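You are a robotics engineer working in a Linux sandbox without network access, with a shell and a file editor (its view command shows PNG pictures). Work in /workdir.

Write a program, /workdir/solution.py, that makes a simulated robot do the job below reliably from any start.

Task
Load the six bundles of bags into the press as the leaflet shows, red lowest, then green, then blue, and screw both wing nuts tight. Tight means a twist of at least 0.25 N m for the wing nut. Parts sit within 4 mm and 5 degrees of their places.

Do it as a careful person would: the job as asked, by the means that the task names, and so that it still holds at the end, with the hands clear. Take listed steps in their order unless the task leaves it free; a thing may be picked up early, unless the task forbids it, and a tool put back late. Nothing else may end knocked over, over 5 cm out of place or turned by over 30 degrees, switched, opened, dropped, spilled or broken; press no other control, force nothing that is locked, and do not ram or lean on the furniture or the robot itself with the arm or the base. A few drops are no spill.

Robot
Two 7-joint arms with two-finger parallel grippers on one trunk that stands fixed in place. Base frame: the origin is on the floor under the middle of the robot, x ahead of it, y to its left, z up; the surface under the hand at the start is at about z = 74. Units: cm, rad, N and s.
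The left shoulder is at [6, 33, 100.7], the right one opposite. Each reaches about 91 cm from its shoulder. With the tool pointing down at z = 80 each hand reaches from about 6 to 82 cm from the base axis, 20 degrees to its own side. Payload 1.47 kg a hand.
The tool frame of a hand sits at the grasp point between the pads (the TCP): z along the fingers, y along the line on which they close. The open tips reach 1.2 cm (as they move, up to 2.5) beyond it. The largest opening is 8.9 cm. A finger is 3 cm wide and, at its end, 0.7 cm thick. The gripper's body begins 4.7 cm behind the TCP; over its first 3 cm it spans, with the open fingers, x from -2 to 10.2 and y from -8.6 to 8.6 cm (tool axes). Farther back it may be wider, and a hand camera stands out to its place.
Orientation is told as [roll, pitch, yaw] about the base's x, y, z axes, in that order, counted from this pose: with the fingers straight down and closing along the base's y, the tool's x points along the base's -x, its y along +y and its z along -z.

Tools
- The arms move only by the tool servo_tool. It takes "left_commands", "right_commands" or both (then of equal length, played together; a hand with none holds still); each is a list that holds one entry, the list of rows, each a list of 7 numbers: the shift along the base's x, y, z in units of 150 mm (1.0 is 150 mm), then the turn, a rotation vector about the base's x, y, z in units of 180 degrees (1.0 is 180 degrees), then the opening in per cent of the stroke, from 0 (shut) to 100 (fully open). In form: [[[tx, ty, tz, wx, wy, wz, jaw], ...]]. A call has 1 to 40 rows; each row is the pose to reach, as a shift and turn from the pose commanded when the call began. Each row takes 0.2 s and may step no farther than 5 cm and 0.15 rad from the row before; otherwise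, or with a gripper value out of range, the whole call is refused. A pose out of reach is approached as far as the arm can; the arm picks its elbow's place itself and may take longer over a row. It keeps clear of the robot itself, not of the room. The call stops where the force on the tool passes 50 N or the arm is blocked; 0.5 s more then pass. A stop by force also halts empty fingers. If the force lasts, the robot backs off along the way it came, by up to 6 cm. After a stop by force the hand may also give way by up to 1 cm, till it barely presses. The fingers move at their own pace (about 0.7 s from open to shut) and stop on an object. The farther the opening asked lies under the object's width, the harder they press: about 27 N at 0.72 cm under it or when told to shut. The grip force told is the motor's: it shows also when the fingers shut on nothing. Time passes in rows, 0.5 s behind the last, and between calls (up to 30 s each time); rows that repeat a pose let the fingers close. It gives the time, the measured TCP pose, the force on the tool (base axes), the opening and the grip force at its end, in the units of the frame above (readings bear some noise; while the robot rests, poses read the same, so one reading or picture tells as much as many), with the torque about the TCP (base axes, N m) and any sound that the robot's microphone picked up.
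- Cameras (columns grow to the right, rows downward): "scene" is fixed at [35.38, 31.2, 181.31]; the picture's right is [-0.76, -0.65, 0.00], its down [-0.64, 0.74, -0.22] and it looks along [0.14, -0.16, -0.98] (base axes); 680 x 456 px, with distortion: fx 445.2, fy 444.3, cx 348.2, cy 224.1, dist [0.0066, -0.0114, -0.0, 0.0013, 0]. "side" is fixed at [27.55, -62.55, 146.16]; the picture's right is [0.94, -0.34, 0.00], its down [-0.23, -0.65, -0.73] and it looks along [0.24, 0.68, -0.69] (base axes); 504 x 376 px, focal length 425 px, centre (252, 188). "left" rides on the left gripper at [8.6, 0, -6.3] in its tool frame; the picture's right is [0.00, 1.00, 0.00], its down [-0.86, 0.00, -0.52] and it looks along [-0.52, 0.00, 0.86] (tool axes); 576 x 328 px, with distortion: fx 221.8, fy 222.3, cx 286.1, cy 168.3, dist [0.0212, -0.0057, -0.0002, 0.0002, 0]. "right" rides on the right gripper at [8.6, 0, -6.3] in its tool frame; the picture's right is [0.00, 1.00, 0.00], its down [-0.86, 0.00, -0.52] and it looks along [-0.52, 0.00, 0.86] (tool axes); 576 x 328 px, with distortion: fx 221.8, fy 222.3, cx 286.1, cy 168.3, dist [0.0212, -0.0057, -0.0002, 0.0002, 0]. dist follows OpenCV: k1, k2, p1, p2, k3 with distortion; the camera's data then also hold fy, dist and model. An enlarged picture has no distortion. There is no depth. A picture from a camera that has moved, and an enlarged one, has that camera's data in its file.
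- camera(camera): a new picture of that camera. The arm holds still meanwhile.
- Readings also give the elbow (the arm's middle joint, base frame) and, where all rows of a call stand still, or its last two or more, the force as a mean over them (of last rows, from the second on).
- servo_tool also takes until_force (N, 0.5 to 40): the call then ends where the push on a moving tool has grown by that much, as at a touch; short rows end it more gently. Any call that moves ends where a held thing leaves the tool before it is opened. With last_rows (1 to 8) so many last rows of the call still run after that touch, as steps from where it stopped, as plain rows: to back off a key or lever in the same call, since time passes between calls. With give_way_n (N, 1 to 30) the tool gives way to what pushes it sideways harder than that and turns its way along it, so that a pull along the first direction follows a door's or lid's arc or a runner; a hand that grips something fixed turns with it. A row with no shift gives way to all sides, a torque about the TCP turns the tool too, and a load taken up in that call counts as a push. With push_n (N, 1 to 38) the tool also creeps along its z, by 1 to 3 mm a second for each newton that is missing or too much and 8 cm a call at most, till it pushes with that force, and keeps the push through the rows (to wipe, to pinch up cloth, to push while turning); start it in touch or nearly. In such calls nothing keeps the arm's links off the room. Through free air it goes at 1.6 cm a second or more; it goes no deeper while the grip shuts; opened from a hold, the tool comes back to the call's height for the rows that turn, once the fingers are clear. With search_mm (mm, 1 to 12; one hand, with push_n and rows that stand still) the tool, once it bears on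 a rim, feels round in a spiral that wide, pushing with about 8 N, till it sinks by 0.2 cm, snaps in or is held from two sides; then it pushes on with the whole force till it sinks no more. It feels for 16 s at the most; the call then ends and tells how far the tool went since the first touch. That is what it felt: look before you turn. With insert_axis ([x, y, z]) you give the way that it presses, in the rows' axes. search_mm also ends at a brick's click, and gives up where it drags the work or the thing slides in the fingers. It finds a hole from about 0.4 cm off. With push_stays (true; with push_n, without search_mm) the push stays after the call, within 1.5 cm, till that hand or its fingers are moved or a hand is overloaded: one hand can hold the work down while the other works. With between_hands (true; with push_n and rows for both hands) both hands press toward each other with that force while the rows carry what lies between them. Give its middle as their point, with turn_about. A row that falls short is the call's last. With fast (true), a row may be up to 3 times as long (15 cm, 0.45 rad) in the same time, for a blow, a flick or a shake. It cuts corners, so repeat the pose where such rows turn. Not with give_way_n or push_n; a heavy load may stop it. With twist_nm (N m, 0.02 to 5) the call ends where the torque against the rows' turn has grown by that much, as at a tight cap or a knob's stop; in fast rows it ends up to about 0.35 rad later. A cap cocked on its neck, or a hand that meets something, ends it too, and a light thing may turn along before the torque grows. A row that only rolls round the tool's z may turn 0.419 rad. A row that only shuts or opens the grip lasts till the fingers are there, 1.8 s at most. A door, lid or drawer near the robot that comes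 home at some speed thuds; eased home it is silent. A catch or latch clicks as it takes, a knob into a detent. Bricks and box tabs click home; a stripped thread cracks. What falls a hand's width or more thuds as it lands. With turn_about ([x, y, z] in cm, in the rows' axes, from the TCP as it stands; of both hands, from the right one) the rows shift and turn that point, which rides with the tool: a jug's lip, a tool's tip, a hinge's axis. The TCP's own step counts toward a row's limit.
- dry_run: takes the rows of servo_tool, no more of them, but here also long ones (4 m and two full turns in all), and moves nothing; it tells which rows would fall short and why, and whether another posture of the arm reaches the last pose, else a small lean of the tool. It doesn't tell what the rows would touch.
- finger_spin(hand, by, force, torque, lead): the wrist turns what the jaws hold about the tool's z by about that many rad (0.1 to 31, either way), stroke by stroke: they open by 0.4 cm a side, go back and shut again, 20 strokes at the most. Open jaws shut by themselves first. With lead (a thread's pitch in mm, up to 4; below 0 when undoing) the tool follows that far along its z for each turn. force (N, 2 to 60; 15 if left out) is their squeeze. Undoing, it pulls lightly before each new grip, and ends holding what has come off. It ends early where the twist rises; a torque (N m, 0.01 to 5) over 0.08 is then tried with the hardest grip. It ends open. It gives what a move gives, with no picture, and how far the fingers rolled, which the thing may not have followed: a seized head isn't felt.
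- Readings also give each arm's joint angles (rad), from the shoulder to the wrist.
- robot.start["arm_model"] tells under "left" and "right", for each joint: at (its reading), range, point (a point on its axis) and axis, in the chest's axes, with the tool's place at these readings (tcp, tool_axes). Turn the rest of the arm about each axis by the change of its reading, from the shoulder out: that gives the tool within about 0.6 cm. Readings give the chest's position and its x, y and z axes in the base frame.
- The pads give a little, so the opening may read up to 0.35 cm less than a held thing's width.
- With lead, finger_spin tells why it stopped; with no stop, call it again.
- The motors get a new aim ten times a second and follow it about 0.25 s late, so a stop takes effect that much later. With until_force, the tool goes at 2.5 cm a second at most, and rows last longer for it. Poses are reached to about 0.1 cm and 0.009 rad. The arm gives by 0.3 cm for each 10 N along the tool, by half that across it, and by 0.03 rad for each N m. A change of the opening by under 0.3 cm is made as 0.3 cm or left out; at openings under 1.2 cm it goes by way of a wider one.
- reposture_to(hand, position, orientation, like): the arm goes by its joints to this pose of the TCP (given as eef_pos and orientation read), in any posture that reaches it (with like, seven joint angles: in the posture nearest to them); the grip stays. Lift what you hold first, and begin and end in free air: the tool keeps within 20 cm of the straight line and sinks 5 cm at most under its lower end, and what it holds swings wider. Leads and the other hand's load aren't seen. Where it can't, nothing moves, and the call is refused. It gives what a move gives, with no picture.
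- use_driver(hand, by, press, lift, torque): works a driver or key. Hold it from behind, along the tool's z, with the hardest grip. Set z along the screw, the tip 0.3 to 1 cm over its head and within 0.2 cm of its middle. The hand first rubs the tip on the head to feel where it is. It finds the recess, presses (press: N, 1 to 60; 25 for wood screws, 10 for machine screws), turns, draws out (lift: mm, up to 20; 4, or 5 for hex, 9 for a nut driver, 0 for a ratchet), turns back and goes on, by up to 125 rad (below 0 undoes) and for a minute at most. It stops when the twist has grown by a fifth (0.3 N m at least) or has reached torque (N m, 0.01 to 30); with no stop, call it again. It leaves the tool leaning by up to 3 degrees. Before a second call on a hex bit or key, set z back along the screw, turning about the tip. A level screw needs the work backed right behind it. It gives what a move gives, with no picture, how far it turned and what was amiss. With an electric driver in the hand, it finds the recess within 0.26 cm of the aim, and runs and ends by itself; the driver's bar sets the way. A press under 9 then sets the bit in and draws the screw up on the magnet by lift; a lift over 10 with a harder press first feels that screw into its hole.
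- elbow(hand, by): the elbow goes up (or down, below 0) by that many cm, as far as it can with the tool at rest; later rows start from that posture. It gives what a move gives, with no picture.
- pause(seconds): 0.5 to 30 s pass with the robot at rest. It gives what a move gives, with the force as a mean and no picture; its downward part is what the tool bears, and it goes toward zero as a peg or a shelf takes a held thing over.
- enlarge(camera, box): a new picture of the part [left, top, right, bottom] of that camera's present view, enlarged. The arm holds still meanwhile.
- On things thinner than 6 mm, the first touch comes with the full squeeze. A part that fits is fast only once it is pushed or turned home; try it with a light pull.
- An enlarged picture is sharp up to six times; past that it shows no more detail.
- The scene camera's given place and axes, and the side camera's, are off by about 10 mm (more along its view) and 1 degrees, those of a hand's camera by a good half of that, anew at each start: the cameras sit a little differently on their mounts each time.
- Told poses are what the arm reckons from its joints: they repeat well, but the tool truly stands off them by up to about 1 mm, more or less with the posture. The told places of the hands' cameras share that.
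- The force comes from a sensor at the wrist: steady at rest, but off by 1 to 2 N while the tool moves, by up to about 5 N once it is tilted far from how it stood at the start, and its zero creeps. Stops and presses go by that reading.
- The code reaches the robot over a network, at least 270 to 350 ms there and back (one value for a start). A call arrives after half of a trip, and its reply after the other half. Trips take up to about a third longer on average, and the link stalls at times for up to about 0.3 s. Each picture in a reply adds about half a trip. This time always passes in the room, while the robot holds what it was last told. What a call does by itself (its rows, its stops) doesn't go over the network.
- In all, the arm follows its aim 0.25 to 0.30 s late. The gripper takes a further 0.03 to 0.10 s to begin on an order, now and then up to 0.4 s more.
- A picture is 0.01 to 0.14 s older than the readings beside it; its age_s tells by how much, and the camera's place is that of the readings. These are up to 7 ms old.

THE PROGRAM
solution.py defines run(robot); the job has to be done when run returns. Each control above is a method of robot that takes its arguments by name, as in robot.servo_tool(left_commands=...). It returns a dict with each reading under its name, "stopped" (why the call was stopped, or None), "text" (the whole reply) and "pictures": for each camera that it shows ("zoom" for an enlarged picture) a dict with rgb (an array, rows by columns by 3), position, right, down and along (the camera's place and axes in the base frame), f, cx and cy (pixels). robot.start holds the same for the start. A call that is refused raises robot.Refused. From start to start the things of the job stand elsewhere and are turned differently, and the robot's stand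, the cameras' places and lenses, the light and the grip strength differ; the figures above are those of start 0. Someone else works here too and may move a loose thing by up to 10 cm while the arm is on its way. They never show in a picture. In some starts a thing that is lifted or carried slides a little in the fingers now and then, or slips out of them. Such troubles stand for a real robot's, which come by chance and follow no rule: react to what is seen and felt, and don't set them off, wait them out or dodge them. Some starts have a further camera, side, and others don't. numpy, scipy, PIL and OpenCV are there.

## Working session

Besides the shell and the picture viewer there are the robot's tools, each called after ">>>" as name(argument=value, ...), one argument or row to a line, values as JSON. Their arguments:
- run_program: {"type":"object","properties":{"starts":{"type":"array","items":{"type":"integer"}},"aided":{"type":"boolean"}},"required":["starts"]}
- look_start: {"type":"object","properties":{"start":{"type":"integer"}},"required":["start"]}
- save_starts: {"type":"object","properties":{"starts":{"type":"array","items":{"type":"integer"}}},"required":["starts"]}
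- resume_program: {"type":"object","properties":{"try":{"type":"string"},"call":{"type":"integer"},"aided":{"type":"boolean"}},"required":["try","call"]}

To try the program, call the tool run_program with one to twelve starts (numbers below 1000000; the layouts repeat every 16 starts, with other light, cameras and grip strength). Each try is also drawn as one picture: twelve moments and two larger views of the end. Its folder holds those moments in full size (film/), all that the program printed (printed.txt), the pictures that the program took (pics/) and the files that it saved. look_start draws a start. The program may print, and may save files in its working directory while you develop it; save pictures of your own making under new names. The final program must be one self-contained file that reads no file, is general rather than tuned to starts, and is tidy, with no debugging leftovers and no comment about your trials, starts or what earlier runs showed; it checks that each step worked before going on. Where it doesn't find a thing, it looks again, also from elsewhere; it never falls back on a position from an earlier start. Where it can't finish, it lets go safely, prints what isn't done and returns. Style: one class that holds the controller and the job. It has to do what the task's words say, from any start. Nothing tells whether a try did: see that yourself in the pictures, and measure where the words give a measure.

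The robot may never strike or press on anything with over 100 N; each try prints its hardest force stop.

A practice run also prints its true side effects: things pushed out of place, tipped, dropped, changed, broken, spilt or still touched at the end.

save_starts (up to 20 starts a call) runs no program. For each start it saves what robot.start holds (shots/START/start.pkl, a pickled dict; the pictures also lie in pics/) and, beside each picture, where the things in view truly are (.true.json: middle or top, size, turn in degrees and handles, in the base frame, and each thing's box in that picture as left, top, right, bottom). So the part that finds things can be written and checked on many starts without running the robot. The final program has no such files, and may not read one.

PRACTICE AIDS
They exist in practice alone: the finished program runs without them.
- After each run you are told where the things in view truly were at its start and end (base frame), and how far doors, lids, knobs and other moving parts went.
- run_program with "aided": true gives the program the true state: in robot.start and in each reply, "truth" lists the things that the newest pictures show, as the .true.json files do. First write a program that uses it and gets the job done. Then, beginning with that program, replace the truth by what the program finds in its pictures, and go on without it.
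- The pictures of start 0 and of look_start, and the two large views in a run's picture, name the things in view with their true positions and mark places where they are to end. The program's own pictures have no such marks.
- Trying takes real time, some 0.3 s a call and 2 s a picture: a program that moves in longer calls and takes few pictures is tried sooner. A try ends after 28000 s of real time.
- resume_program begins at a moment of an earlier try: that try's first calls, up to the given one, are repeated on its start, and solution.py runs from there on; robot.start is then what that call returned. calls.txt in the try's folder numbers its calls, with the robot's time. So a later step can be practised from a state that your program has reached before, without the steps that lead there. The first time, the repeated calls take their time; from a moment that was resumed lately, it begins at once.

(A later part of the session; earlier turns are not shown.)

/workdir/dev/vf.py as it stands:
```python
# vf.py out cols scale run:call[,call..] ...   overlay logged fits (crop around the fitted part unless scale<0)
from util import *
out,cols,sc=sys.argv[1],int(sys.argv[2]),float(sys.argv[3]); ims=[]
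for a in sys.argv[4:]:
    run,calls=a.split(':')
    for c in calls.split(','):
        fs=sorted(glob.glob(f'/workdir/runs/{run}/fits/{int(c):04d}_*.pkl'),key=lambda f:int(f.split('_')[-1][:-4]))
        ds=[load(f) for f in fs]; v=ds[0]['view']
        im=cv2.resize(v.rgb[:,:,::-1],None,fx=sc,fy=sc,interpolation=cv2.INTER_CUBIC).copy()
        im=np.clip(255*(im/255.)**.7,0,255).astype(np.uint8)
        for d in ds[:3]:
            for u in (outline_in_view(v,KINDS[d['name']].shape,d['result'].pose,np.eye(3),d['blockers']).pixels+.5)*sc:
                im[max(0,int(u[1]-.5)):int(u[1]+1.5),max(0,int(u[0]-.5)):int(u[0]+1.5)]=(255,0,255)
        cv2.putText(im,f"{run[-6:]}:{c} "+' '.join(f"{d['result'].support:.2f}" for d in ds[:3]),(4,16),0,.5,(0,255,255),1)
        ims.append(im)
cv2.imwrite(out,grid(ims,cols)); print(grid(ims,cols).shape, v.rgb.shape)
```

>>> run_program(
  starts=[32,34,35,36,37,38,39,40,41,42,44,47],
  aided=true,
)

```text
start 32: the program ran to its end; ended at 1848 s after 779 calls; force stops 0; side effects: none; picture: runs/020_start32/film.png
truly, at the start (base frame, cm): press bed middle [63.4, 10.9, 83.1], turned -85.0 degrees; red banded bundle middle [62.8, 47.6, 75.1], turned 90.0 degrees; red banded bundle middle [59.4, -16.8, 75.1], turned 83.0 degrees; press board middle [43.3, 35.3, 74.8], turned 105.0 degrees; green banded bundle middle [60.2, -7.4, 75.1], turned -109.0 degrees; green banded bundle middle [59.5, 36.5, 75.1], turned -46.0 degrees; press board middle [36.0, -20.0, 74.8], turned 129.0 degrees; blue banded bundle middle [63.6, 26.4, 75.1], turned -93.0 degrees; blue banded bundle middle [67.3, -26.2, 75.1], turned 0.0 degrees; top board middle [40.8, 10.2, 75.1], turned -126.0 degrees; press beam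 middle [74.3, 35.8, 74.8], turned -92.0 degrees; rubber buffer middle [73.9, 17.6, 74.9], turned 142.0 degrees; rubber buffer middle [73.7, 8.2, 74.9], turned 12.0 degrees; washer middle [74.6, -6.3, 75.9], turned -90.0 degrees; washer middle [74.6, -12.3, 75.9], turned -90.0 degrees; wing nut middle [84.9, -7.7, 74.9], turned 64.0 degrees
truly, at the end (base frame, cm): press bed middle [63.4, 10.9, 83.1], turned -85.0 degrees; red banded bundle middle [63.0, 14.6, 77.1], turned -85.0 degrees; red banded bundle middle [63.7, 7.3, 77.1], turned 95.0 degrees; press board middle [63.4, 11.0, 79.0], turned 94.0 degrees; green banded bundle middle [63.7, 7.4, 80.1], turned -86.0 degrees; green banded bundle middle [63.0, 14.7, 80.1], turned 94.0 degrees; press board middle [63.3, 11.0, 82.0], turned -86.0 degrees; blue banded bundle middle [63.5, 7.4, 83.1], turned -85.0 degrees; blue banded bundle middle [63.0, 14.7, 83.1], turned 94.0 degrees; top board middle [63.4, 10.9, 85.3], turned -86.0 degrees; press beam middle [63.4, 10.9, 87.3], turned 94.0 degrees; rubber buffer middle [65.7, 16.7, 86.8], turned -96.0 degrees; rubber buffer middle [62.7, 19.8, 89.0], turned 142.0 degrees; washer middle [74.6, -6.3, 75.9], turned -90.0 degrees; washer middle [74.6, -12.3, 75.9], turned -90.0 degrees; wing nut middle [84.9, -7.7, 74.9], turned 64.0 degrees
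Trouble: the buffer is not where it was.
Trouble: stopped in row 7 (right hand): the held thing left the tool; the commanded pose is now the measured one.
Trouble: stopped in row 4 (left hand): the held thing left the tool; the commanded pose is now the measured one.
Trouble: the beam does not go down to its place.
Trouble: the beam does not go down to its place.
Trouble: the buffer is not in its seat.
Trouble: the buffer is not in its seat.
Trouble: the buffer can't be made out in the fingers.
Trouble: the buffer can't be made out in the fingers.
Trouble: the buffer has shifted in the fingers.
Trouble: a buffer is missing.
Trouble: a buffer is missing.
Trouble: a buffer is missing.
Trouble: a buffer is missing.
Giving up, as a buffer is missing. Not done: loading the buffer layer, loading the washer layer, loading the nut layer, tightening the wing nuts.
calls 775 time 1847.3

start 34: the program ran to its end; ended at 1147 s after 491 calls; force stops 0; side effects: none; picture: runs/020_start34/film.png
truly, at the start (base frame, cm): press bed middle [63.9, 15.6, 83.1], turned -97.0 degrees; red banded bundle middle [65.4, 51.2, 75.1], turned -68.0 degrees; red banded bundle middle [88.3, -29.7, 75.1], turned -41.0 degrees; press board middle [41.9, 45.0, 74.8], turned 170.0 degrees; green banded bundle middle [59.5, -7.0, 75.1], turned -73.0 degrees; green banded bundle middle [62.5, 40.3, 75.1], turned 135.0 degrees; press board middle [41.7, -14.2, 74.8], turned 129.0 degrees; blue banded bundle middle [64.5, 31.2, 75.1], turned -90.0 degrees; blue banded bundle middle [62.8, -21.2, 75.1], turned -6.0 degrees; top board middle [45.5, 20.6, 75.1], turned -119.0 degrees; press beam middle [75.0, 39.8, 74.8], turned -85.0 degrees; rubber buffer middle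 [74.9, 22.1, 74.9], turned 128.0 degrees; rubber buffer middle [75.9, 7.3, 74.9], turned 25.0 degrees; washer middle [73.1, 0.0, 75.9], turned -87.0 degrees; washer middle [73.4, -6.0, 75.9], turned -87.0 degrees; wing nut middle [51.7, 2.5, 74.9], turned -51.0 degrees
truly, at the end (base frame, cm): press bed middle [63.9, 15.6, 83.1], turned -97.0 degrees; red banded bundle middle [64.4, 19.2, 77.1], turned -97.0 degrees; red banded bundle middle [63.3, 12.1, 77.1], turned -97.0 degrees; press board middle [63.9, 15.6, 79.0], turned 83.0 degrees; green banded bundle middle [63.6, 12.0, 80.1], turned -97.0 degrees; green banded bundle middle [64.5, 19.3, 80.1], turned 83.0 degrees; press board middle [63.8, 15.7, 82.0], turned -97.0 degrees; blue banded bundle middle [64.3, 19.3, 83.1], turned 83.0 degrees; blue banded bundle middle [63.4, 12.2, 83.1], turned 83.0 degrees; top board middle [63.9, 15.6, 85.3], turned -98.0 degrees; press beam middle [63.9, 15.6, 87.4], turned -97.0 degrees; rubber buffer middle [65.0, 24.3, 89.9], turned -15.0 degrees; rubber buffer middle [62.8, 6.9, 88.4], turned 40.0 degrees; washer middle [73.1, 0.0, 75.9], turned -87.0 degrees; washer middle [62.8, 6.9, 89.4], turned -91.0 degrees; wing nut middle [51.7, 2.5, 74.9], turned -51.0 degrees
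Trouble: the blue bundle is not where it was.
Trouble: the blue bundle is not where it was.
Trouble: the press is not where it was.
Trouble: the press is not where it was.
Trouble: the press is not where it was.
Trouble: the press is not where it was.
Trouble: the press is not where it was.
Trouble: the press is not where it was.
Trouble: the press is not where it was.
Trouble: the press is not where it was.
Trouble: the press is not where it was.
Giving up, as the press is not where it was. Not done: loading the washer layer, loading the nut layer, tightening the wing nuts.
calls 490 time 1146.7

start 35: the program ran to its end; ended at 1477 s after 548 calls; force stops 0; side effects: none; picture: runs/020_start35/film.png
truly, at the start (base frame, cm): press bed middle [64.1, 1.1, 83.1], turned -93.0 degrees; red banded bundle middle [63.5, 42.3, 75.1], turned -100.0 degrees; red banded bundle middle [83.8, -41.1, 75.1], turned -37.0 degrees; press board middle [45.0, 32.2, 74.8], turned 63.0 degrees; green banded bundle middle [56.1, -40.2, 75.1], turned 100.0 degrees; green banded bundle middle [63.0, 32.9, 75.1], turned -111.0 degrees; press board middle [36.7, -18.4, 74.8], turned -1.0 degrees; blue banded bundle middle [68.1, 22.5, 75.1], turned 64.0 degrees; blue banded bundle middle [60.1, -17.4, 75.1], turned -171.0 degrees; top board middle [50.8, 4.2, 75.1], turned -90.0 degrees; press beam middle [82.2, 33.9, 74.8], turned 63.0 degrees; rubber buffer middle [59.7, 17.9, 74.9], turned -94.0 degrees; rubber buffer middle [37.2, 4.1, 74.9], turned 25.0 degrees; washer middle [74.6, -11.3, 75.9], turned -90.0 degrees; washer middle [74.6, -17.3, 75.9], turned -90.0 degrees; wing nut middle [58.5, -29.8, 74.9], turned 102.0 degrees
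truly, at the end (base frame, cm): press bed middle [64.1, 1.1, 83.1], turned -93.0 degrees; red banded bundle middle [63.8, -2.5, 77.1], turned 87.0 degrees; red banded bundle middle [64.4, 4.8, 77.1], turned -94.0 degrees; press board middle [64.1, 1.1, 82.0], turned -93.0 degrees; green banded bundle middle [63.9, -2.4, 80.1], turned -93.0 degrees; green banded bundle middle [64.3, 4.9, 80.1], turned 87.0 degrees; press board middle [64.1, 1.2, 79.0], turned 87.0 degrees; blue banded bundle middle [63.9, -2.6, 83.1], turned 87.0 degrees; blue banded bundle middle [64.4, 4.8, 83.1], turned 87.0 degrees; top board middle [64.2, 1.2, 85.3], turned -93.0 degrees; press beam middle [64.2, 1.1, 87.3], turned -93.0 degrees; rubber buffer middle [63.6, -7.6, 89.0], turned 6.0 degrees; rubber buffer middle [64.7, 9.9, 89.0], turned -80.0 degrees; washer middle [74.6, -11.3, 75.9], turned -90.0 degrees; washer middle [74.6, -17.3, 75.9], turned -90.0 degrees; wing nut middle [58.5, -29.8, 74.9], turned 102.0 degrees
Trouble: the green bundle is not in its seat.
Trouble: the press is not where it was.
Trouble: the buffer is not where it was.
Trouble: a buffer is missing.
Trouble: a buffer is missing.
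Trouble: there is no way to fetch a buffer.
Trouble: there is no way to fetch a buffer.
Trouble: there is no way to fetch a buffer.
Trouble: there is no way to fetch a buffer.
Trouble: there is no way to fetch a buffer.
Giving up, as there is no way to fetch a buffer. Not done: loading the buffer layer, loading the washer layer, loading the nut layer, tightening the wing nuts.
calls 545 time 1476.5

start 36: the program ran to its end; ended at 1305 s after 578 calls; force stops 0; side effects: none; picture: runs/020_start36/film.png
truly, at the start (base frame, cm): press bed middle [61.1, 3.1, 83.1], turned -95.0 degrees; red banded bundle middle [62.7, 40.6, 75.1], turned -54.0 degrees; red banded bundle middle [64.5, -20.8, 75.1], turned -90.0 degrees; press board middle [35.8, 23.7, 74.8], turned 60.0 degrees; green banded bundle middle [84.0, -30.5, 75.1], turned 158.0 degrees; green banded bundle middle [60.0, 29.2, 75.1], turned -103.0 degrees; press board middle [39.1, -19.5, 74.8], turned -171.0 degrees; blue banded bundle middle [61.8, 20.1, 75.1], turned -88.0 degrees; blue banded bundle middle [74.4, -38.7, 75.1], turned -178.0 degrees; top board middle [37.8, -0.3, 75.1], turned 27.0 degrees; press beam middle [73.4, 34.4, 74.8], turned -89.0 degrees; rubber buffer middle [84.6, 31.4, 74.9], turned 9.0 degrees; rubber buffer middle [73.2, 8.6, 74.9], turned -118.0 degrees; washer middle [73.0, -9.0, 75.9], turned -88.0 degrees; washer middle [73.2, -15.0, 75.9], turned -88.0 degrees; wing nut middle [62.8, -27.1, 74.9], turned -38.0 degrees
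truly, at the end (base frame, cm): press bed middle [61.1, 3.1, 83.1], turned -95.0 degrees; red banded bundle middle [61.4, 6.8, 77.1], turned -94.0 degrees; red banded bundle middle [60.9, -0.5, 77.1], turned -95.0 degrees; press board middle [61.0, 3.1, 82.0], turned -94.0 degrees; green banded bundle middle [61.2, 6.9, 80.1], turned 85.0 degrees; green banded bundle middle [60.6, -0.3, 80.1], turned 85.0 degrees; press board middle [61.0, 3.2, 79.0], turned -95.0 degrees; blue banded bundle middle [60.6, -0.5, 83.1], turned 86.0 degrees; blue banded bundle middle [61.1, 6.7, 83.1], turned -94.0 degrees; top board middle [61.1, 3.1, 85.3], turned 85.0 degrees; press beam middle [61.0, 3.1, 87.4], turned 86.0 degrees; rubber buffer middle [61.8, 11.9, 89.9], turned 83.0 degrees; rubber buffer middle [60.4, -5.7, 88.3], turned 31.0 degrees; washer middle [60.4, -5.7, 89.4], turned -92.0 degrees; washer middle [61.8, 11.9, 90.9], turned -87.0 degrees; wing nut middle [62.8, -27.1, 74.9], turned -38.0 degrees
Trouble: the blue bundle is not in the fingers.
Trouble: the beam does not go down to its place.
Trouble: the press is not where it was.
Trouble: the press is not where it was.
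Trouble: the press is not where it was.
Trouble: the press is not where it was.
Trouble: the press is not where it was.
Trouble: the press is not where it was.
Trouble: the press is not where it was.
Trouble: the press is not where it was.
Trouble: the press is not where it was.
Giving up, as the press is not where it was. Not done: loading the washer layer, loading the nut layer, tightening the wing nuts.
calls 575 time 1304.8

start 37: the program did not end by itself; ended at 156 s after 53 calls; force stops 0; side effects: none; picture: runs/020_start37/film.png
truly, at the start (base frame, cm): press bed middle [62.0, 3.7, 83.1], turned -90.0 degrees; red banded bundle middle [62.6, 38.1, 75.1], turned -79.0 degrees; red banded bundle middle [66.0, -21.0, 75.1], turned -98.0 degrees; press board middle [39.9, 28.6, 74.8], turned -122.0 degrees; green banded bundle middle [62.1, -12.6, 75.1], turned -100.0 degrees; green banded bundle middle [64.5, 29.8, 75.1], turned -87.0 degrees; press board middle [42.4, -21.2, 74.8], turned -151.0 degrees; blue banded bundle middle [62.5, 20.7, 75.1], turned 64.0 degrees; blue banded bundle middle [62.5, -29.4, 75.1], turned -78.0 degrees; top board middle [44.8, 3.1, 75.1], turned -75.0 degrees; press beam middle [74.8, 29.9, 74.8], turned -95.0 degrees; rubber buffer middle [72.4, 4.9, 74.9], turned 152.0 degrees; rubber buffer middle [72.5, -1.5, 74.9], turned -103.0 degrees; washer middle [74.6, -11.3, 75.9], turned -90.0 degrees; washer middle [74.6, -17.3, 75.9], turned -90.0 degrees; wing nut middle [64.8, -41.6, 74.9], turned 21.0 degrees
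truly, at the end (base frame, cm): press bed middle [62.0, 3.7, 83.1], turned -90.0 degrees; red banded bundle middle [62.6, 38.1, 75.1], turned -79.0 degrees; red banded bundle middle [66.0, -21.0, 75.1], turned -98.0 degrees; press board middle [39.9, 28.6, 74.8], turned -122.0 degrees; green banded bundle middle [62.1, -12.6, 75.1], turned -100.0 degrees; green banded bundle middle [64.5, 29.8, 75.1], turned -87.0 degrees; press board middle [42.4, -21.2, 74.8], turned -151.0 degrees; blue banded bundle middle [62.5, 20.7, 75.1], turned 64.0 degrees; blue banded bundle middle [62.5, -29.4, 75.1], turned -78.0 degrees; top board middle [44.8, 3.1, 75.1], turned -75.0 degrees; press beam middle [74.8, 29.9, 74.8], turned -95.0 degrees; rubber buffer middle [72.4, 4.9, 74.9], turned 152.0 degrees; rubber buffer middle [59.3, 3.4, 77.8], turned -174.0 degrees; washer middle [74.6, -11.3, 75.9], turned -90.0 degrees; washer middle [74.6, -17.3, 75.9], turned -90.0 degrees; wing nut middle [64.8, -41.6, 74.9], turned 21.0 degrees
Trouble: stopped (right hand): the held thing left the tool; the commanded pose is now the measured one.

start 38: the program ran to its end; ended at 646 s after 287 calls; force stops 0; side effects: none; picture: runs/020_start38/film.png
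truly, at the start (base frame, cm): press bed middle [64.2, 5.7, 83.1], turned -90.0 degrees; red banded bundle middle [60.0, 38.8, 75.1], turned -30.0 degrees; red banded bundle middle [65.4, -22.6, 75.1], turned -91.0 degrees; press board middle [40.1, 28.0, 74.8], turned -45.0 degrees; green banded bundle middle [57.1, -14.6, 75.1], turned -97.0 degrees; green banded bundle middle [59.1, 28.7, 75.1], turned -94.0 degrees; press board middle [36.9, -23.3, 74.8], turned -103.0 degrees; blue banded bundle middle [63.9, 20.8, 75.1], turned -93.0 degrees; blue banded bundle middle [72.8, -41.1, 75.1], turned 180.0 degrees; top board middle [43.0, -1.1, 75.1], turned -174.0 degrees; press beam middle [73.8, 32.8, 74.8], turned -95.0 degrees; rubber buffer middle [74.9, 5.2, 74.9], turned -54.0 degrees; rubber buffer middle [89.3, -22.5, 74.9], turned 1.0 degrees; washer middle [73.9, -8.3, 75.9], turned -86.0 degrees; washer middle [74.3, -14.3, 75.9], turned -86.0 degrees; wing nut middle [49.0, -29.2, 74.9], turned 42.0 degrees
truly, at the end (base frame, cm): press bed middle [64.2, 5.7, 83.1], turned -90.0 degrees; red banded bundle middle [64.2, 9.4, 77.1], turned -91.0 degrees; red banded bundle middle [64.3, 2.1, 77.1], turned -90.0 degrees; press board middle [64.3, 5.8, 79.0], turned -90.0 degrees; green banded bundle middle [64.3, 2.1, 80.1], turned -91.0 degrees; green banded bundle middle [64.2, 9.4, 80.1], turned 90.0 degrees; press board middle [57.0, 25.9, 74.8], turned 180.0 degrees; blue banded bundle middle [51.0, 11.1, 75.1], turned -90.0 degrees; blue banded bundle middle [72.8, -41.1, 75.1], turned 180.0 degrees; top board middle [43.0, -1.1, 75.1], turned -174.0 degrees; press beam middle [73.8, 32.8, 74.8], turned -95.0 degrees; rubber buffer middle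 [41.8, 8.1, 74.9], turned 32.0 degrees; rubber buffer middle [89.3, -22.5, 74.9], turned 1.0 degrees; washer middle [73.9, -8.3, 75.9], turned -86.0 degrees; washer middle [74.3, -14.3, 75.9], turned -86.0 degrees; wing nut middle [49.0, -29.2, 74.9], turned 42.0 degrees
Trouble: the press is not where it was.
Trouble: the press is not where it was.
Trouble: the press is not where it was.
Trouble: the press is not where it was.
Trouble: the press is not where it was.
Trouble: the press is not where it was.
Trouble: the press is not where it was.
Trouble: the press is not where it was.
Trouble: the press is not where it was.
Giving up, as the press is not where it was. Not done: loading the board layer, loading the blue bundle layer, loading the top board layer, loading the beam layer, loading the buffer layer, loading the washer layer, loading the nut layer, tightening the wing nuts.
calls 285 time 646.1

start 39: the program ran to its end; ended at 484 s after 182 calls; force stops 0; side effects: none; picture: runs/020_start39/film.png
truly, at the start (base frame, cm): press bed middle [64.9, 4.2, 83.1], turned -92.0 degrees; red banded bundle middle [85.3, 39.0, 75.1], turned 120.0 degrees; red banded bundle middle [64.8, -12.2, 75.1], turned -109.0 degrees; press board middle [42.4, 26.3, 74.8], turned -151.0 degrees; green banded bundle middle [88.6, -29.4, 75.1], turned 7.0 degrees; green banded bundle middle [65.3, 41.3, 75.1], turned 109.0 degrees; press board middle [47.6, -20.5, 74.8], turned 92.0 degrees; blue banded bundle middle [62.7, 24.6, 75.1], turned -90.0 degrees; blue banded bundle middle [64.6, -26.3, 75.1], turned -51.0 degrees; top board middle [48.0, 3.8, 75.1], turned -93.0 degrees; press beam middle [74.2, 29.2, 74.8], turned -90.0 degrees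; rubber buffer middle [60.7, 33.5, 74.9], turned 180.0 degrees; rubber buffer middle [76.1, -1.9, 74.9], turned -75.0 degrees; washer middle [74.6, -11.3, 75.9], turned -90.0 degrees; washer middle [74.6, -17.3, 75.9], turned -90.0 degrees; wing nut middle [63.7, -36.6, 74.9], turned 27.0 degrees
truly, at the end (base frame, cm): press bed middle [64.9, 4.2, 83.1], turned -92.0 degrees; red banded bundle middle [64.8, 0.6, 77.1], turned 88.0 degrees; red banded bundle middle [65.1, 7.9, 77.1], turned -92.0 degrees; press board middle [65.0, 4.3, 79.0], turned 88.0 degrees; green banded bundle middle [88.6, -29.4, 75.1], turned 7.0 degrees; green banded bundle middle [64.8, 0.7, 80.1], turned 88.0 degrees; press board middle [47.6, -20.5, 74.8], turned 92.0 degrees; blue banded bundle middle [62.7, 24.6, 75.1], turned -90.0 degrees; blue banded bundle middle [64.6, -26.3, 75.1], turned -51.0 degrees; top board middle [48.0, 3.8, 75.1], turned -93.0 degrees; press beam middle [74.2, 29.2, 74.8], turned -90.0 degrees; rubber buffer middle [39.1, 10.9, 74.9], turned 85.0 degrees; rubber buffer middle [39.0, 5.0, 74.9], turned -167.0 degrees; washer middle [74.6, -11.3, 75.9], turned -90.0 degrees; washer middle [74.6, -17.3, 75.9], turned -90.0 degrees; wing nut middle [63.7, -36.6, 74.9], turned 27.0 degrees
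Trouble: there is no way to fetch a green bundle.
Trouble: there is no way to fetch a green bundle.
Trouble: there is no way to fetch a green bundle.
Trouble: there is no way to fetch a green bundle.
Trouble: there is no way to fetch a green bundle.
Trouble: there is no way to fetch a green bundle.
Trouble: there is no way to fetch a green bundle.
Trouble: there is no way to fetch a green bundle.
Trouble: there is no way to fetch a green bundle.
Giving up, as there is no way to fetch a green bundle. Not done: loading the green bundle layer, loading the board layer, loading the blue bundle layer, loading the top board layer, loading the beam layer, loading the buffer layer, loading the washer layer, loading the nut layer, tightening the wing nuts.
calls 182 time 483.6

start 40: the program ran to its end; ended at 1746 s after 678 calls; force stops 0; side effects: none; picture: runs/020_start40/film.png
truly, at the start (base frame, cm): press bed middle [63.8, 13.1, 83.1], turned -88.0 degrees; red banded bundle middle [64.6, 51.3, 75.1], turned -160.0 degrees; red banded bundle middle [84.7, -19.1, 75.1], turned 94.0 degrees; press board middle [44.8, 42.4, 74.8], turned 57.0 degrees; green banded bundle middle [55.5, -4.0, 75.1], turned -102.0 degrees; green banded bundle middle [63.8, 39.8, 75.1], turned -69.0 degrees; press board middle [40.7, -17.2, 74.8], turned 86.0 degrees; blue banded bundle middle [64.0, 30.4, 75.1], turned -94.0 degrees; blue banded bundle middle [55.1, -25.4, 75.1], turned -146.0 degrees; top board middle [44.5, 15.8, 75.1], turned 71.0 degrees; press beam middle [75.2, 39.2, 74.8], turned -94.0 degrees; rubber buffer middle [73.6, 18.9, 74.9], turned 68.0 degrees; rubber buffer middle [74.2, 12.8, 74.9], turned 139.0 degrees; washer middle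 [74.6, -1.3, 75.9], turned -90.0 degrees; washer middle [74.6, -7.3, 75.9], turned -90.0 degrees; wing nut middle [61.6, -13.7, 74.9], turned 172.0 degrees
truly, at the end (base frame, cm): press bed middle [63.8, 13.1, 83.1], turned -88.0 degrees; red banded bundle middle [63.7, 16.7, 77.1], turned 93.0 degrees; red banded bundle middle [64.0, 9.5, 77.1], turned 93.0 degrees; press board middle [63.9, 13.1, 79.0], turned -88.0 degrees; green banded bundle middle [63.7, 16.7, 80.1], turned -88.0 degrees; green banded bundle middle [64.1, 9.4, 80.1], turned -88.0 degrees; press board middle [63.9, 13.1, 82.0], turned -88.0 degrees; blue banded bundle middle [64.0, 9.5, 83.1], turned -88.0 degrees; blue banded bundle middle [63.6, 16.7, 83.1], turned -88.0 degrees; top board middle [63.8, 13.1, 85.3], turned 92.0 degrees; press beam middle [63.9, 13.0, 87.3], turned 92.0 degrees; rubber buffer middle [64.2, 4.3, 89.0], turned -22.0 degrees; rubber buffer middle [63.5, 21.8, 89.0], turned -77.0 degrees; washer middle [74.6, -1.3, 75.9], turned -90.0 degrees; washer middle [74.6, -7.3, 75.9], turned -90.0 degrees; wing nut middle [61.6, -13.7, 74.9], turned 172.0 degrees
Trouble: stopped in row 7 (right hand): the held thing left the tool; the commanded pose is now the measured one.
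Trouble: the press is not where it was.
Trouble: the buffer is not where it was.
Trouble: the press is not where it was.
Trouble: a buffer is missing.
Trouble: a buffer is missing.
Trouble: a buffer is missing.
Trouble: a buffer is missing.
Trouble: a buffer is missing.
Trouble: a buffer is missing.
Giving up, as a buffer is missing. Not done: loading the buffer layer, loading the washer layer, loading the nut layer, tightening the wing nuts.
calls 669 time 1746.0

start 41: the program ran to its end; ended at 1181 s after 507 calls; force stops 0; side effects: none; picture: runs/020_start41/film.png
truly, at the start (base frame, cm): press bed middle [60.8, 4.4, 83.1], turned -89.0 degrees; red banded bundle middle [65.6, 37.1, 75.1], turned 101.0 degrees; red banded bundle middle [60.8, -25.4, 75.1], turned 1.0 degrees; press board middle [48.1, 32.4, 74.8], turned -79.0 degrees; green banded bundle middle [61.4, -15.0, 75.1], turned -110.0 degrees; green banded bundle middle [65.6, 24.4, 75.1], turned -97.0 degrees; press board middle [40.1, -21.6, 74.8], turned -53.0 degrees; blue banded bundle middle [87.8, 36.6, 75.1], turned -157.0 degrees; blue banded bundle middle [83.1, -30.7, 75.1], turned 160.0 degrees; top board middle [38.9, 4.9, 75.1], turned 63.0 degrees; press beam middle [74.2, 29.2, 74.8], turned -90.0 degrees; rubber buffer middle [71.6, 10.0, 74.9], turned 168.0 degrees; rubber buffer middle [89.2, -21.0, 74.9], turned 103.0 degrees; washer middle [74.6, -11.3, 75.9], turned -90.0 degrees; washer middle [74.6, -17.3, 75.9], turned -90.0 degrees; wing nut middle [58.6, -35.9, 74.9], turned -49.0 degrees
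truly, at the end (base frame, cm): press bed middle [60.8, 4.4, 83.1], turned -89.0 degrees; red banded bundle middle [61.0, 0.7, 77.1], turned 91.0 degrees; red banded bundle middle [60.8, 8.1, 77.1], turned -89.0 degrees; press board middle [60.8, 4.5, 79.0], turned 91.0 degrees; green banded bundle middle [60.9, 0.8, 80.1], turned 91.0 degrees; green banded bundle middle [60.9, 8.2, 80.1], turned -89.0 degrees; press board middle [60.9, 4.5, 82.0], turned 91.0 degrees; blue banded bundle middle [61.0, 0.8, 83.1], turned 91.0 degrees; blue banded bundle middle [60.7, 8.2, 83.1], turned -89.0 degrees; top board middle [60.9, 4.3, 85.3], turned 91.0 degrees; press beam middle [60.9, 4.4, 87.3], turned -89.0 degrees; rubber buffer middle [61.0, -4.4, 89.0], turned -26.0 degrees; rubber buffer middle [36.0, 5.0, 74.9], turned 63.0 degrees; washer middle [74.6, -11.3, 75.9], turned -90.0 degrees; washer middle [74.6, -17.3, 75.9], turned -90.0 degrees; wing nut middle [58.6, -35.9, 74.9], turned -49.0 degrees
Trouble: the press is not where it was.
Trouble: the press is not where it was.
Trouble: the press is not where it was.
Trouble: the press is not where it was.
Trouble: the press is not where it was.
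Trouble: the press is not where it was.
Trouble: the press is not where it was.
Trouble: the press is not where it was.
Trouble: the press is not where it was.
Giving up, as the press is not where it was. Not done: loading the buffer layer, loading the washer layer, loading the nut layer, tightening the wing nuts.
calls 507 time 1181.2

start 42: the program ran to its end; ended at 1047 s after 501 calls; force stops 0; side effects: none; picture: runs/020_start42/film.png
truly, at the start (base frame, cm): press bed middle [63.4, 2.9, 83.1], turned -89.0 degrees; red banded bundle middle [61.4, 39.1, 75.1], turned -155.0 degrees; red banded bundle middle [60.7, -24.7, 75.1], turned -77.0 degrees; press board middle [43.4, 30.4, 74.8], turned 172.0 degrees; green banded bundle middle [63.4, -16.9, 75.1], turned -87.0 degrees; green banded bundle middle [62.1, 28.4, 75.1], turned -87.0 degrees; press board middle [35.0, -7.4, 74.8], turned -93.0 degrees; blue banded bundle middle [63.7, 18.7, 75.1], turned -98.0 degrees; blue banded bundle middle [64.4, -37.1, 75.1], turned -55.0 degrees; top board middle [39.8, 12.8, 75.1], turned -176.0 degrees; press beam middle [73.6, 30.3, 74.8], turned -94.0 degrees; rubber buffer middle [73.5, 9.1, 74.9], turned 6.0 degrees; rubber buffer middle [51.5, -14.5, 74.9], turned -178.0 degrees; washer middle [73.6, -16.8, 75.9], turned -89.0 degrees; washer middle [73.6, -22.8, 75.9], turned -89.0 degrees; wing nut middle [81.8, -26.8, 74.9], turned 50.0 degrees
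truly, at the end (base frame, cm): press bed middle [63.4, 2.9, 83.1], turned -89.0 degrees; red banded bundle middle [63.5, -0.7, 77.1], turned 91.0 degrees; red banded bundle middle [63.4, 6.6, 77.1], turned -89.0 degrees; press board middle [63.5, 2.9, 82.0], turned -89.0 degrees; green banded bundle middle [63.6, -0.7, 80.1], turned -89.0 degrees; green banded bundle middle [63.3, 6.6, 80.1], turned 91.0 degrees; press board middle [63.5, 2.9, 79.0], turned -89.0 degrees; blue banded bundle middle [63.5, -0.7, 83.1], turned -89.0 degrees; blue banded bundle middle [63.3, 6.5, 83.1], turned 91.0 degrees; top board middle [63.5, 2.9, 85.3], turned 91.0 degrees; press beam middle [63.4, 2.9, 87.3], turned 92.0 degrees; rubber buffer middle [63.3, 11.7, 89.0], turned -108.0 degrees; rubber buffer middle [63.5, -6.0, 89.0], turned -165.0 degrees; washer middle [63.6, -5.9, 90.0], turned -164.0 degrees; washer middle [63.2, 11.7, 90.0], turned 4.0 degrees; wing nut middle [81.8, -26.8, 74.9], turned 50.0 degrees
Trouble: the top board does not go down to its place.
Trouble: the press is not where it was.
Trouble: the press is not where it was.
Trouble: the press is not where it was.
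Trouble: the press is not where it was.
Trouble: the press is not where it was.
Trouble: the press is not where it was.
Trouble: the washer does not go down to its place.
Trouble: the press is not where it was.
Trouble: the washer is not in its seat.
Giving up, as the washer is not in its seat. Not done: loading the washer layer, loading the nut layer, tightening the wing nuts.
calls 501 time 1047.2

start 44: the program ran to its end; ended at 1510 s after 596 calls; force stops 0; side effects: none; picture: runs/020_start44/film.png
truly, at the start (base frame, cm): press bed middle [64.5, 8.8, 83.1], turned -89.0 degrees; red banded bundle middle [65.1, 44.1, 75.1], turned -71.0 degrees; red banded bundle middle [56.6, -19.0, 75.1], turned -157.0 degrees; press board middle [46.7, 32.9, 74.8], turned 9.0 degrees; green banded bundle middle [58.3, -7.1, 75.1], turned -94.0 degrees; green banded bundle middle [65.0, 34.4, 75.1], turned -90.0 degrees; press board middle [41.8, -10.6, 74.8], turned -108.0 degrees; blue banded bundle middle [65.7, 27.5, 75.1], turned -94.0 degrees; blue banded bundle middle [56.8, -32.8, 75.1], turned -136.0 degrees; top board middle [39.1, 10.8, 75.1], turned -175.0 degrees; press beam middle [74.3, 34.1, 74.8], turned -91.0 degrees; rubber buffer middle [54.0, 16.2, 74.9], turned 70.0 degrees; rubber buffer middle [73.7, 2.3, 74.9], turned -85.0 degrees; washer middle [74.1, -4.7, 75.9], turned -90.0 degrees; washer middle [74.2, -10.7, 75.9], turned -90.0 degrees; wing nut middle [70.8, -26.2, 74.9], turned -137.0 degrees
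truly, at the end (base frame, cm): press bed middle [64.5, 8.8, 83.1], turned -89.0 degrees; red banded bundle middle [64.6, 5.2, 77.1], turned -89.0 degrees; red banded bundle middle [64.4, 12.5, 77.1], turned -89.0 degrees; press board middle [64.5, 8.9, 82.0], turned -89.0 degrees; green banded bundle middle [64.4, 12.6, 80.1], turned -89.0 degrees; green banded bundle middle [64.7, 5.3, 80.1], turned -89.0 degrees; press board middle [64.5, 8.9, 79.0], turned 91.0 degrees; blue banded bundle middle [64.6, 5.3, 83.1], turned -89.0 degrees; blue banded bundle middle [64.4, 12.6, 83.1], turned -89.0 degrees; top board middle [64.5, 8.8, 85.3], turned -89.0 degrees; press beam middle [64.5, 8.8, 87.3], turned -89.0 degrees; rubber buffer middle [64.6, 0.0, 89.0], turned 44.0 degrees; rubber buffer middle [64.7, 0.1, 90.8], turned -15.0 degrees; washer middle [74.1, -4.7, 75.9], turned -90.0 degrees; washer middle [74.2, -10.7, 75.9], turned -90.0 degrees; wing nut middle [70.8, -26.2, 74.9], turned -137.0 degrees
Trouble: the press is not where it was.
Trouble: the buffer is not where it was.
Trouble: the press is not where it was.
Trouble: the buffer is not where it was.
Trouble: there is no way to fetch a buffer.
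Trouble: a buffer is missing.
Trouble: a buffer is missing.
Trouble: a buffer is missing.
Trouble: a buffer is missing.
Giving up, as a buffer is missing. Not done: loading the buffer layer, loading the washer layer, loading the nut layer, tightening the wing nuts.
calls 592 time 1510.2

start 47: the program ran to its end; ended at 1185 s after 424 calls; force stops 0; side effects: none; picture: runs/020_start47/film.png
truly, at the start (base frame, cm): press bed middle [64.3, 4.5, 83.1], turned -85.0 degrees; red banded bundle middle [65.3, 36.4, 75.1], turned -87.0 degrees; red banded bundle middle [77.7, -44.4, 75.1], turned 54.0 degrees; press board middle [38.0, 27.1, 74.8], turned -37.0 degrees; green banded bundle middle [62.9, -12.5, 75.1], turned -79.0 degrees; green banded bundle middle [61.8, 28.7, 75.1], turned -98.0 degrees; press board middle [44.3, -13.1, 74.8], turned 29.0 degrees; blue banded bundle middle [63.3, 21.2, 75.1], turned -86.0 degrees; blue banded bundle middle [82.5, -28.3, 75.1], turned -12.0 degrees; top board middle [41.9, 7.3, 75.1], turned -15.0 degrees; press beam middle [83.1, 37.7, 74.8], turned -23.0 degrees; rubber buffer middle [74.9, 26.7, 74.9], turned 87.0 degrees; rubber buffer middle [74.3, -4.1, 74.9], turned -88.0 degrees; washer middle [74.1, -11.8, 75.9], turned -89.0 degrees; washer middle [74.3, -17.8, 75.9], turned -89.0 degrees; wing nut middle [50.5, -31.1, 74.9], turned -12.0 degrees
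truly, at the end (base frame, cm): press bed middle [64.3, 4.5, 83.1], turned -85.0 degrees; red banded bundle middle [64.1, 8.2, 77.1], turned 94.0 degrees; press board middle [64.3, 4.5, 82.0], turned 95.0 degrees; green banded bundle middle [64.7, 0.8, 80.1], turned -86.0 degrees; green banded bundle middle [64.1, 8.1, 80.1], turned -86.0 degrees; press board middle [64.4, 4.4, 79.0], turned 94.0 degrees; blue banded bundle middle [64.5, 0.8, 83.1], turned 95.0 degrees; blue banded bundle middle [63.9, 8.1, 83.1], turned -86.0 degrees; top board middle [64.4, 4.5, 85.3], turned -85.0 degrees; press beam middle [64.3, 4.4, 87.3], turned -85.0 degrees; rubber buffer middle [65.0, -4.3, 89.0], turned 59.0 degrees; rubber buffer middle [76.8, -3.3, 74.9], turned -69.0 degrees; washer middle [74.1, -11.8, 75.9], turned -89.0 degrees; washer middle [74.3, -17.8, 75.9], turned -89.0 degrees; wing nut middle [50.5, -31.1, 74.9], turned -12.0 degrees; wing nut middle [62.8, -35.9, 74.9], turned -97.0 degrees
Trouble: stopped in row 5 (left hand): the held thing left the tool; the commanded pose is now the measured one.
Trouble: stopped in row 6 (right hand): the held thing left the tool; the commanded pose is now the measured one.
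Trouble: the red bundle is not where it was.
Trouble: the red bundle has shifted in the fingers.
Trouble: there is no way to fetch a buffer.
Trouble: there is no way to fetch a buffer.
Trouble: there is no way to fetch a buffer.
Trouble: there is no way to fetch a buffer.
Trouble: there is no way to fetch a buffer.
Trouble: there is no way to fetch a buffer.
Trouble: there is no way to fetch a buffer.
Trouble: there is no way to fetch a buffer.
Trouble: there is no way to fetch a buffer.
Giving up, as there is no way to fetch a buffer. Not done: loading the buffer layer, loading the washer layer, loading the nut layer, tightening the wing nuts.
calls 423 time 1185.1
```

```bash
cd /workdir; for s in 32 34 35 36 37 38 39 40 41 42 44 47; do echo $s $(stat -c %y runs/020_start$s/log.txt | cut -c12-19) $(stat -c %y runs/020_start$s/w00*.pkl | head -1 | cut -c12-19); done; W=200 dev/lg 020_start37 30 60; tail -5 runs/020_start37/calls.txt; cat runs/020_start37/printed.txt
```

```text
32 09:08:14 08:25:13
34 08:55:24 08:27:12
35 09:01:22 08:26:42
36 08:58:01 08:24:02
37 08:29:48 08:26:16
38 08:42:50 08:27:23
39 08:39:27 08:27:33
40 09:06:19 08:26:46
41 08:54:25 08:25:25
42 08:54:39 08:25:30
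44 09:01:52 08:26:15
47 08:56:33 08:26:58
30 reposture_to {hand: right} t=79.0 r p=[ 70.3 -14.6 104.99] F=[-0.2 0.3 0.3] T=[-0.05 0.01 -0.02] gap=8.87 g=0.0
31 camera {camera: right}
32 reposture_to {hand: right} t=81.6 r p=[ 74.79 -42.54 105.03] F=[-0.1 -0.3 0.3] T=[0.03 0. 0.01] gap=8.87 g=0.0
33 camera {camera: right}
## dump 33 survey 
34 t=113.9 r p=[ 74.75 -42.34 104.99] F=[-0.3 0.4 -0.1] T=[-0.05 -0.04 -0.02] gap=3.77 g=0.0
35 reposture_to {hand: right} t=116.7 r p=[ 68.85 -3.62 103.99] F=[ 0.2 -0.2 0.4] T=[-0.01 0.02 0.02] gap=3.77 g=0.1
36 t=119.3 r p=[72.46 -1.92 85.25] F=[ 0.1 -0.1 0.2] T=[-0.01 0.01 0.02] gap=3.77 g=0.0
37 enlarge {camera: right, box: [151, 126, 439, 290]}
## fit buffer sup 0.99 n 123 moved [-0.02 0.04 -0.02] [-0. 0. -0.] vs truth [ 0.01 -0.07 -0.03] yaw -0.0/-103.0
38 t=121.5 r p=[72.47 -1.93 85.28] F=[ 0.3 -0.2 0.3] T=[0. 0.04 0.03] gap=3.77 g=0.1
39 {until_force: 2.5} t=125.9 r p=[72.46 -1.9 77.29] F=[ 0. -0.2 0.5] T=[-0.02 0.01 0.01] gap=3.77 g=0.0
40 enlarge {camera: right, box: [155, 158, 443, 322]}
## fit buffer sup 0.98 n 123 moved [ 0.03 -0.01 -0.01] [-0. -0. 0.] vs truth [ 0.05 -0.08 -0.04] yaw 0.0/-103.0
41 t=128.1 r p=[72.45 -1.89 77.31] F=[ 0. -0.4 0.7] T=[0.01 0. 0.01] gap=2.48 g=8.1
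42 enlarge {camera: right, box: [156, 158, 444, 322]}
## fit buffer sup 0.87 n 116 moved [-0.02 -0.05 -0.16] [-0.1 -0.1 -0. ] vs truth [ 0.01 -0.12 -0.18] yaw -0.0/-103.0
43 t=131.1 r p=[72.43 -1.85 80.29] F=[0.4 0. 0.3] T=[-0.04 0.04 0.02] gap=2.48 g=7.7
44 t=133.2 r p=[72.43 -1.84 85.26] F=[ 0.2 -0.4 0.3] T=[0.02 0.02 0.02] gap=2.48 g=8.1
45 t=135.8 r p=[ 68.81 -3.69 103.97] F=[0. 0.2 0.3] T=[-0.07 0.01 0. ] gap=2.48 g=7.8
46 reposture_to {hand: right} t=138.7 r p=[ 57.04 3.52 101.97] F=[ 0.2 -0.3 -0.7] T=[0.02 0.03 0.01] gap=2.18 g=0.0 STOP stopped (right hand): the held thing left the tool; the commanded pose is now t
 | heard: thud
 | stopped (right hand): the held thing left the tool; the commanded pose is now the measured one
## MISHAP stopped (right hand): the held thing left the tool; the commanded pose is now the measured one
47 pause {seconds: 1.0} t=140.7 r p=[ 57.02 3.92 102.18] F=[0.1 0.1 0.1] T=[-0.03 0.01 0. ] gap=2.18 g=0.1
48 t=142.3 r p=[ 57.02 3.92 102.18] F=[0.1 0.1 0.2] T=[-0.04 0.03 0. ] gap=3.16 g=0.1
49 reposture_to {hand: right} t=145.2 r p=[ 29.96 -37.94 109.96] F=[-0.1 0.6 0.3] T=[-0.1 -0.02 0. ] gap=3.16 g=0.1
50 reposture_to {hand: left} t=148.3 l p=[ 53.6 5.9 105. ] F=[-0.2 -0.1 0.4] T=[ 0.01 -0.03 0.02] gap=8.87 g=0.0
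51 camera {camera: left}
## fit buffer sup 0.90 n 31 moved [ 0.35 -0.09 0. ] [ 0. 0. -0.] vs truth [ 4.76 10.71 -2.9 ] yaw -0.0/-174.0
## fit buffer sup 0.00 n 0 moved [ 0.19 0.32 -0.05] [ 0.2 -0.1 0. ] vs truth [ 4.59 -10.12 -2.95] yaw 0.0/-174.0
## fit buffer sup 0.00 n 0 moved [0. 0. 0.] [0. 0. 0.] vs truth [ 0.15 0.05 -2.9 ] yaw 0.0/-174.0
## fit buffer sup 0.68 n 41 moved [-0.14 -0.03 -0. ] [-0. -0. -1.4] vs truth [ 4.01 11.28 -2.5 ] yaw 33.6/-174.0
## fit buffer sup 0.50 n 30 moved [ 0.19 -0.03 0. ] [0. 0. 1.7] vs truth [ 4.34 -10.48 -2.5 ] yaw 106.7/-174.0
## fit buffer sup 0.39 n 107 moved [0.04 0.07 0. ] [ 0. -0. 17.] vs truth [26.09 30.62 0.4 ] yaw 112.0/152.0
## fit buffer sup 0.45 n 109 moved [-0.18 -0.57 0. ] [ 0. -0. 4.8] vs truth [ 0.23 -13.01 -2.5 ] yaw 19.8/-174.0
## fit buffer sup 0.00 n 0 moved [0. 0. 0.] [0. 0. 0.] vs truth [ 0.4 0.3 -2.5] yaw 110.0/-174.0
## fit buffer sup 0.24 n 127 moved [ 0.12 0.18 -0. ] [-0. -0. 3.7] vs truth [-39.48 -18.26 -2.5 ] yaw 88.7/-174.0
52 reposture_to {hand: left} t=153.9 l p=[ 29.96 33.06 109.97] F=[-0.6 0.1 0.3] T=[-0.01 -0.09 0.01] gap=8.87 g=0.1
53 t=155.7 r p=[ 29.95 -37.95 109.97] F=[0. 0.4 0.2] T=[-0.07 0. -0.01] gap=8.87 g=0.0
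49 145.2 s reposture_to
50 148.3 s reposture_to
51 148.8 s camera
52 153.9 s reposture_to
53 155.7 s servo_tool
Trouble: stopped (right hand): the held thing left the tool; the commanded pose is now the measured one.
```

```bash
cd /workdir; ls -la --time-style=full-iso runs/020_start37 runs/020_start32/film.png runs/020_start39/film.png | cut -c24-; free -m; ls runs/020_start37/pics | tail -3; du -sh runs; df -h /workdir | tail -1; cat /sys/fs/cgroup/memory.max /sys/fs/cgroup/memory.peak /sys/fs/cgroup/memory.events 2>/dev/null
```

```text
t 1478917 1970-01-01 00:00:00.000000000 +0000 runs/020_start32/film.png
t 1520811 1970-01-01 00:00:00.000000000 +0000 runs/020_start39/film.png



nt    4096 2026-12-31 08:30:00.801459714 +0000 .
nt    4096 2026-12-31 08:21:25.885435098 +0000 ..
nt    1095 1970-01-01 00:00:00.000000000 +0000 calls.txt
nt    4096 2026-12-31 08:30:00.381459694 +0000 film
nt 1541085 1970-01-01 00:00:00.000000000 +0000 film.png
nt    4096 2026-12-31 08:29:42.137458822 +0000 fits
nt    7165 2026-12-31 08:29:48.397459121 +0000 log.txt
nt    4096 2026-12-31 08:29:37.539713683 +0000 pics
nt     105 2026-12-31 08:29:22.701457892 +0000 printed.txt
nt   98460 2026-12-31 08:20:40.037432906 +0000 solution.py
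nt 2689963 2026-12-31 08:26:16.527285381 +0000 w0033.pkl
               total        used        free      shared  buff/cache   available
Mem:            3984         307        3750          13         101        3677
Swap:              0           0           0
054_zoom.png
065_left.json
065_left.png
9.5G	runs
/dev/vda        252G   12G   70G  15% /
```

```bash
cd /workdir; dmesg 2>/dev/null | tail -3; for s in 34 35 36 38 40 41 42 44; do echo == $s; awk '{ if ($1+0>0) n=$1+0; if ($0 ~ /MISHAP the press/) print n, prev; prev=$0 }' runs/020_start$s/log.txt | sed 's/  */ /g' | cut -c1-150 | head -4; done
```

```text
== 34
437 ## fit bed sup 0.00 n 0 moved [0. 0. 0.] [0. 0. 0.] vs truth [0.02 0.02 0.05] yaw 82.3/-97.0
443 ## fit bed sup 0.00 n 0 moved [0. 0. 0.] [0. 0. 0.] vs truth [0.02 0.02 0.05] yaw 82.3/-97.0
449 ## fit bed sup 0.00 n 0 moved [0. 0. 0.] [0. 0. 0.] vs truth [0.02 0.02 0.05] yaw 82.3/-97.0
455 ## fit bed sup 0.00 n 0 moved [0. 0. 0.] [0. 0. 0.] vs truth [0.02 0.02 0.05] yaw 82.3/-97.0
== 35
406 ## fit bed sup 0.70 n 37 moved [-0.49 -0.59 -0.03] [ 0. -0. -0.1] vs truth [-0.44 -0.58 0.02] yaw 86.5/-93.0
== 36
491 ## fit bed sup 0.00 n 0 moved [0. 0. 0.] [0. 0. 0.] vs truth [0.04 0.04 0.05] yaw 85.3/-95.0
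497 ## fit bed sup 0.00 n 0 moved [0. 0. 0.] [0. 0. 0.] vs truth [0.04 0.04 0.05] yaw 85.3/-95.0
503 ## fit bed sup 0.00 n 0 moved [-0.23 0.16 0.02] [ 0.1 0. -0.2] vs truth [-0.19 0.2 0.07] yaw 85.1/-95.0
509 ## fit bed sup 0.00 n 0 moved [0. 0. 0.] [0. 0. 0.] vs truth [0.04 0.04 0.05] yaw 85.3/-95.0
== 38
213 ## fit bed sup 0.00 n 0 moved [0. 0. 0.] [0. 0. 0.] vs truth [0.02 0.13 0.05] yaw 89.6/-90.0
219 ## fit bed sup 0.00 n 0 moved [0. 0. 0.] [0. 0. 0.] vs truth [0.02 0.13 0.05] yaw 89.6/-90.0
225 ## fit bed sup 0.00 n 0 moved [0. 0. 0.] [0. 0. 0.] vs truth [0.02 0.13 0.05] yaw 89.6/-90.0
231 ## fit bed sup 0.00 n 0 moved [0. 0. 0.] [0. 0. 0.] vs truth [0.02 0.13 0.05] yaw 89.6/-90.0
== 40
353 ## fit bed sup 0.96 n 55 moved [ 0.11 -0.82 0.04] [-0.1 -0. -0. ] vs truth [ 0.15 -0.88 0.09] yaw 92.0/-88.0
424 ## fit bed sup 0.00 n 0 moved [0. 0. 0.] [0. 0. 0.] vs truth [ 0.04 -0.06 0.05] yaw 92.0/-88.0
== 41
446 ## fit bed sup 0.00 n 0 moved [0. 0. 0.] [0. 0. 0.] vs truth [ 0.05 -0.04 0.05] yaw 90.7/-89.0
452 ## fit bed sup 0.00 n 0 moved [0. 0. 0.] [0. 0. 0.] vs truth [ 0.05 -0.04 0.05] yaw 90.7/-89.0
458 ## fit bed sup 0.00 n 0 moved [0. 0. 0.] [0. 0. 0.] vs truth [ 0.05 -0.04 0.05] yaw 90.7/-89.0
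464 ## fit bed sup 0.00 n 0 moved [0. 0. 0.] [0. 0. 0.] vs truth [ 0.05 -0.04 0.05] yaw 90.7/-89.0
== 42
390 ## fit bed sup 0.00 n 0 moved [0. 0. 0.] [0. 0. 0.] vs truth [ 0.06 -0.03 0.05] yaw 90.5/-89.0
396 ## fit bed sup 0.00 n 0 moved [0. 0. 0.] [0. 0. 0.] vs truth [ 0.06 -0.03 0.05] yaw 90.5/-89.0
402 ## fit bed sup 0.00 n 0 moved [0. 0. 0.] [0. 0. 0.] vs truth [ 0.06 -0.03 0.05] yaw 90.5/-89.0
430 ## fit bed sup 0.00 n 0 moved [-0.35 0.05 0.01] [-0.2 0.1 -0.7] vs truth [-0.29 0.02 0.06] yaw 89.8/-89.0
== 44
319 ## fit bed sup 0.68 n 22 moved [-0.47 -0.59 -0. ] [ 0. -0. -0.1] vs truth [-0.35 -0.64 0.05] yaw 90.5/-89.0
369 ## fit bed sup 0.58 n 26 moved [-0.47 -0.57 -0. ] [ 0. -0. -0.2] vs truth [-0.36 -0.62 0.05] yaw 90.5/-89.0
```

```bash
cd /workdir/dev; python vf.py /tmp/v.png 3 0.9 020_start34:437 020_start38:213 020_start35:406 020_start40:353,424 020_start41:446 020_start42:390,430 020_start44:319; cd ..; W=170 dev/lg 020_start34 433 437;  W=170 dev/lg 020_start38 209 213
```

```text
(885, 1554, 3) (328, 576, 3)
433 t=1051.9 r p=[ 69.71 -7.29 104.05] F=[0.8 0. 0.6] T=[-0.04 0.15 0. ] gap=2.81 g=28.0
434 reposture_to {hand: right} t=1054.0 r p=[ 62.67 7.05 104.01] F=[0.2 0.3 1.1] T=[-0.1 0.09 -0.01] gap=2.81 g=27.2
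435 camera {camera: right}
## fit washer sup 0.87 n 91 moved [-0.1 -0.11 -0.08] [-1.4 1.5 -0. ] vs truth [-0.06 0.17 -0.15] yaw 22.3/-72.0
## fit bed sup 0.89 n 111 moved [-0.02 0.19 0.06] [ 0. -0. 0.1] vs truth [-0.01 0.21 0.11] yaw 82.4/-97.0
436 t=1056.3 r p=[62.81 6.8 97.27] F=[ 0.7 -0.2 0.6] T=[-0.02 0.13 0.02] gap=2.81 g=27.7
437 enlarge {camera: right, box: [137, 141, 425, 305]}
## fit washer sup 0.94 n 90 moved [0.05 0.05 0.12] [ 1. -1.1 -0. ] vs truth [-0.03 0.03 -0.07] yaw 22.3/-72.0
## fit bed sup 0.00 n 0 moved [0. 0. 0.] [0. 0. 0.] vs truth [0.02 0.02 0.05] yaw 82.3/-97.0
## MISHAP the press is not where it was
209 reposture_to {hand: right} t=521.2 r p=[ 58.22 -15.43 101. ] F=[ 0.4 0.4 -1. ] T=[-0.08 0.07 -0.02] gap=2.01 g=25.6
210 reposture_to {hand: right} t=523.8 r p=[ 71.36 5.73 104.01] F=[ 0.8 -0.3 -1.1] T=[0.03 0.12 0. ] gap=2.01 g=25.3
211 camera {camera: right}
## fit board sup 0.81 n 671 moved [ 0.1 -0.06 -0.03] [-0. 0. -0.] vs truth [ 0.11 0.02 -0.03] yaw -90.4/89.0
## fit bed sup 0.00 n 0 moved [0. 0. 0.] [0. 0. 0.] vs truth [0.02 0.13 0.05] yaw 89.6/-90.0
212 t=526.2 r p=[71.29 5.84 98.49] F=[ 0.5 -0.3 -0.7] T=[0.03 0.14 0.01] gap=2.01 g=25.7
213 camera {camera: right}
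## fit board sup 0.79 n 671 moved [-0. -0. -0.] [ 0. -0. -0.] vs truth [0.07 0.04 0.04] yaw -90.5/89.0
## fit bed sup 0.00 n 0 moved [0. 0. 0.] [0. 0. 0.] vs truth [0.02 0.13 0.05] yaw 89.6/-90.0
## MISHAP the press is not where it was
```

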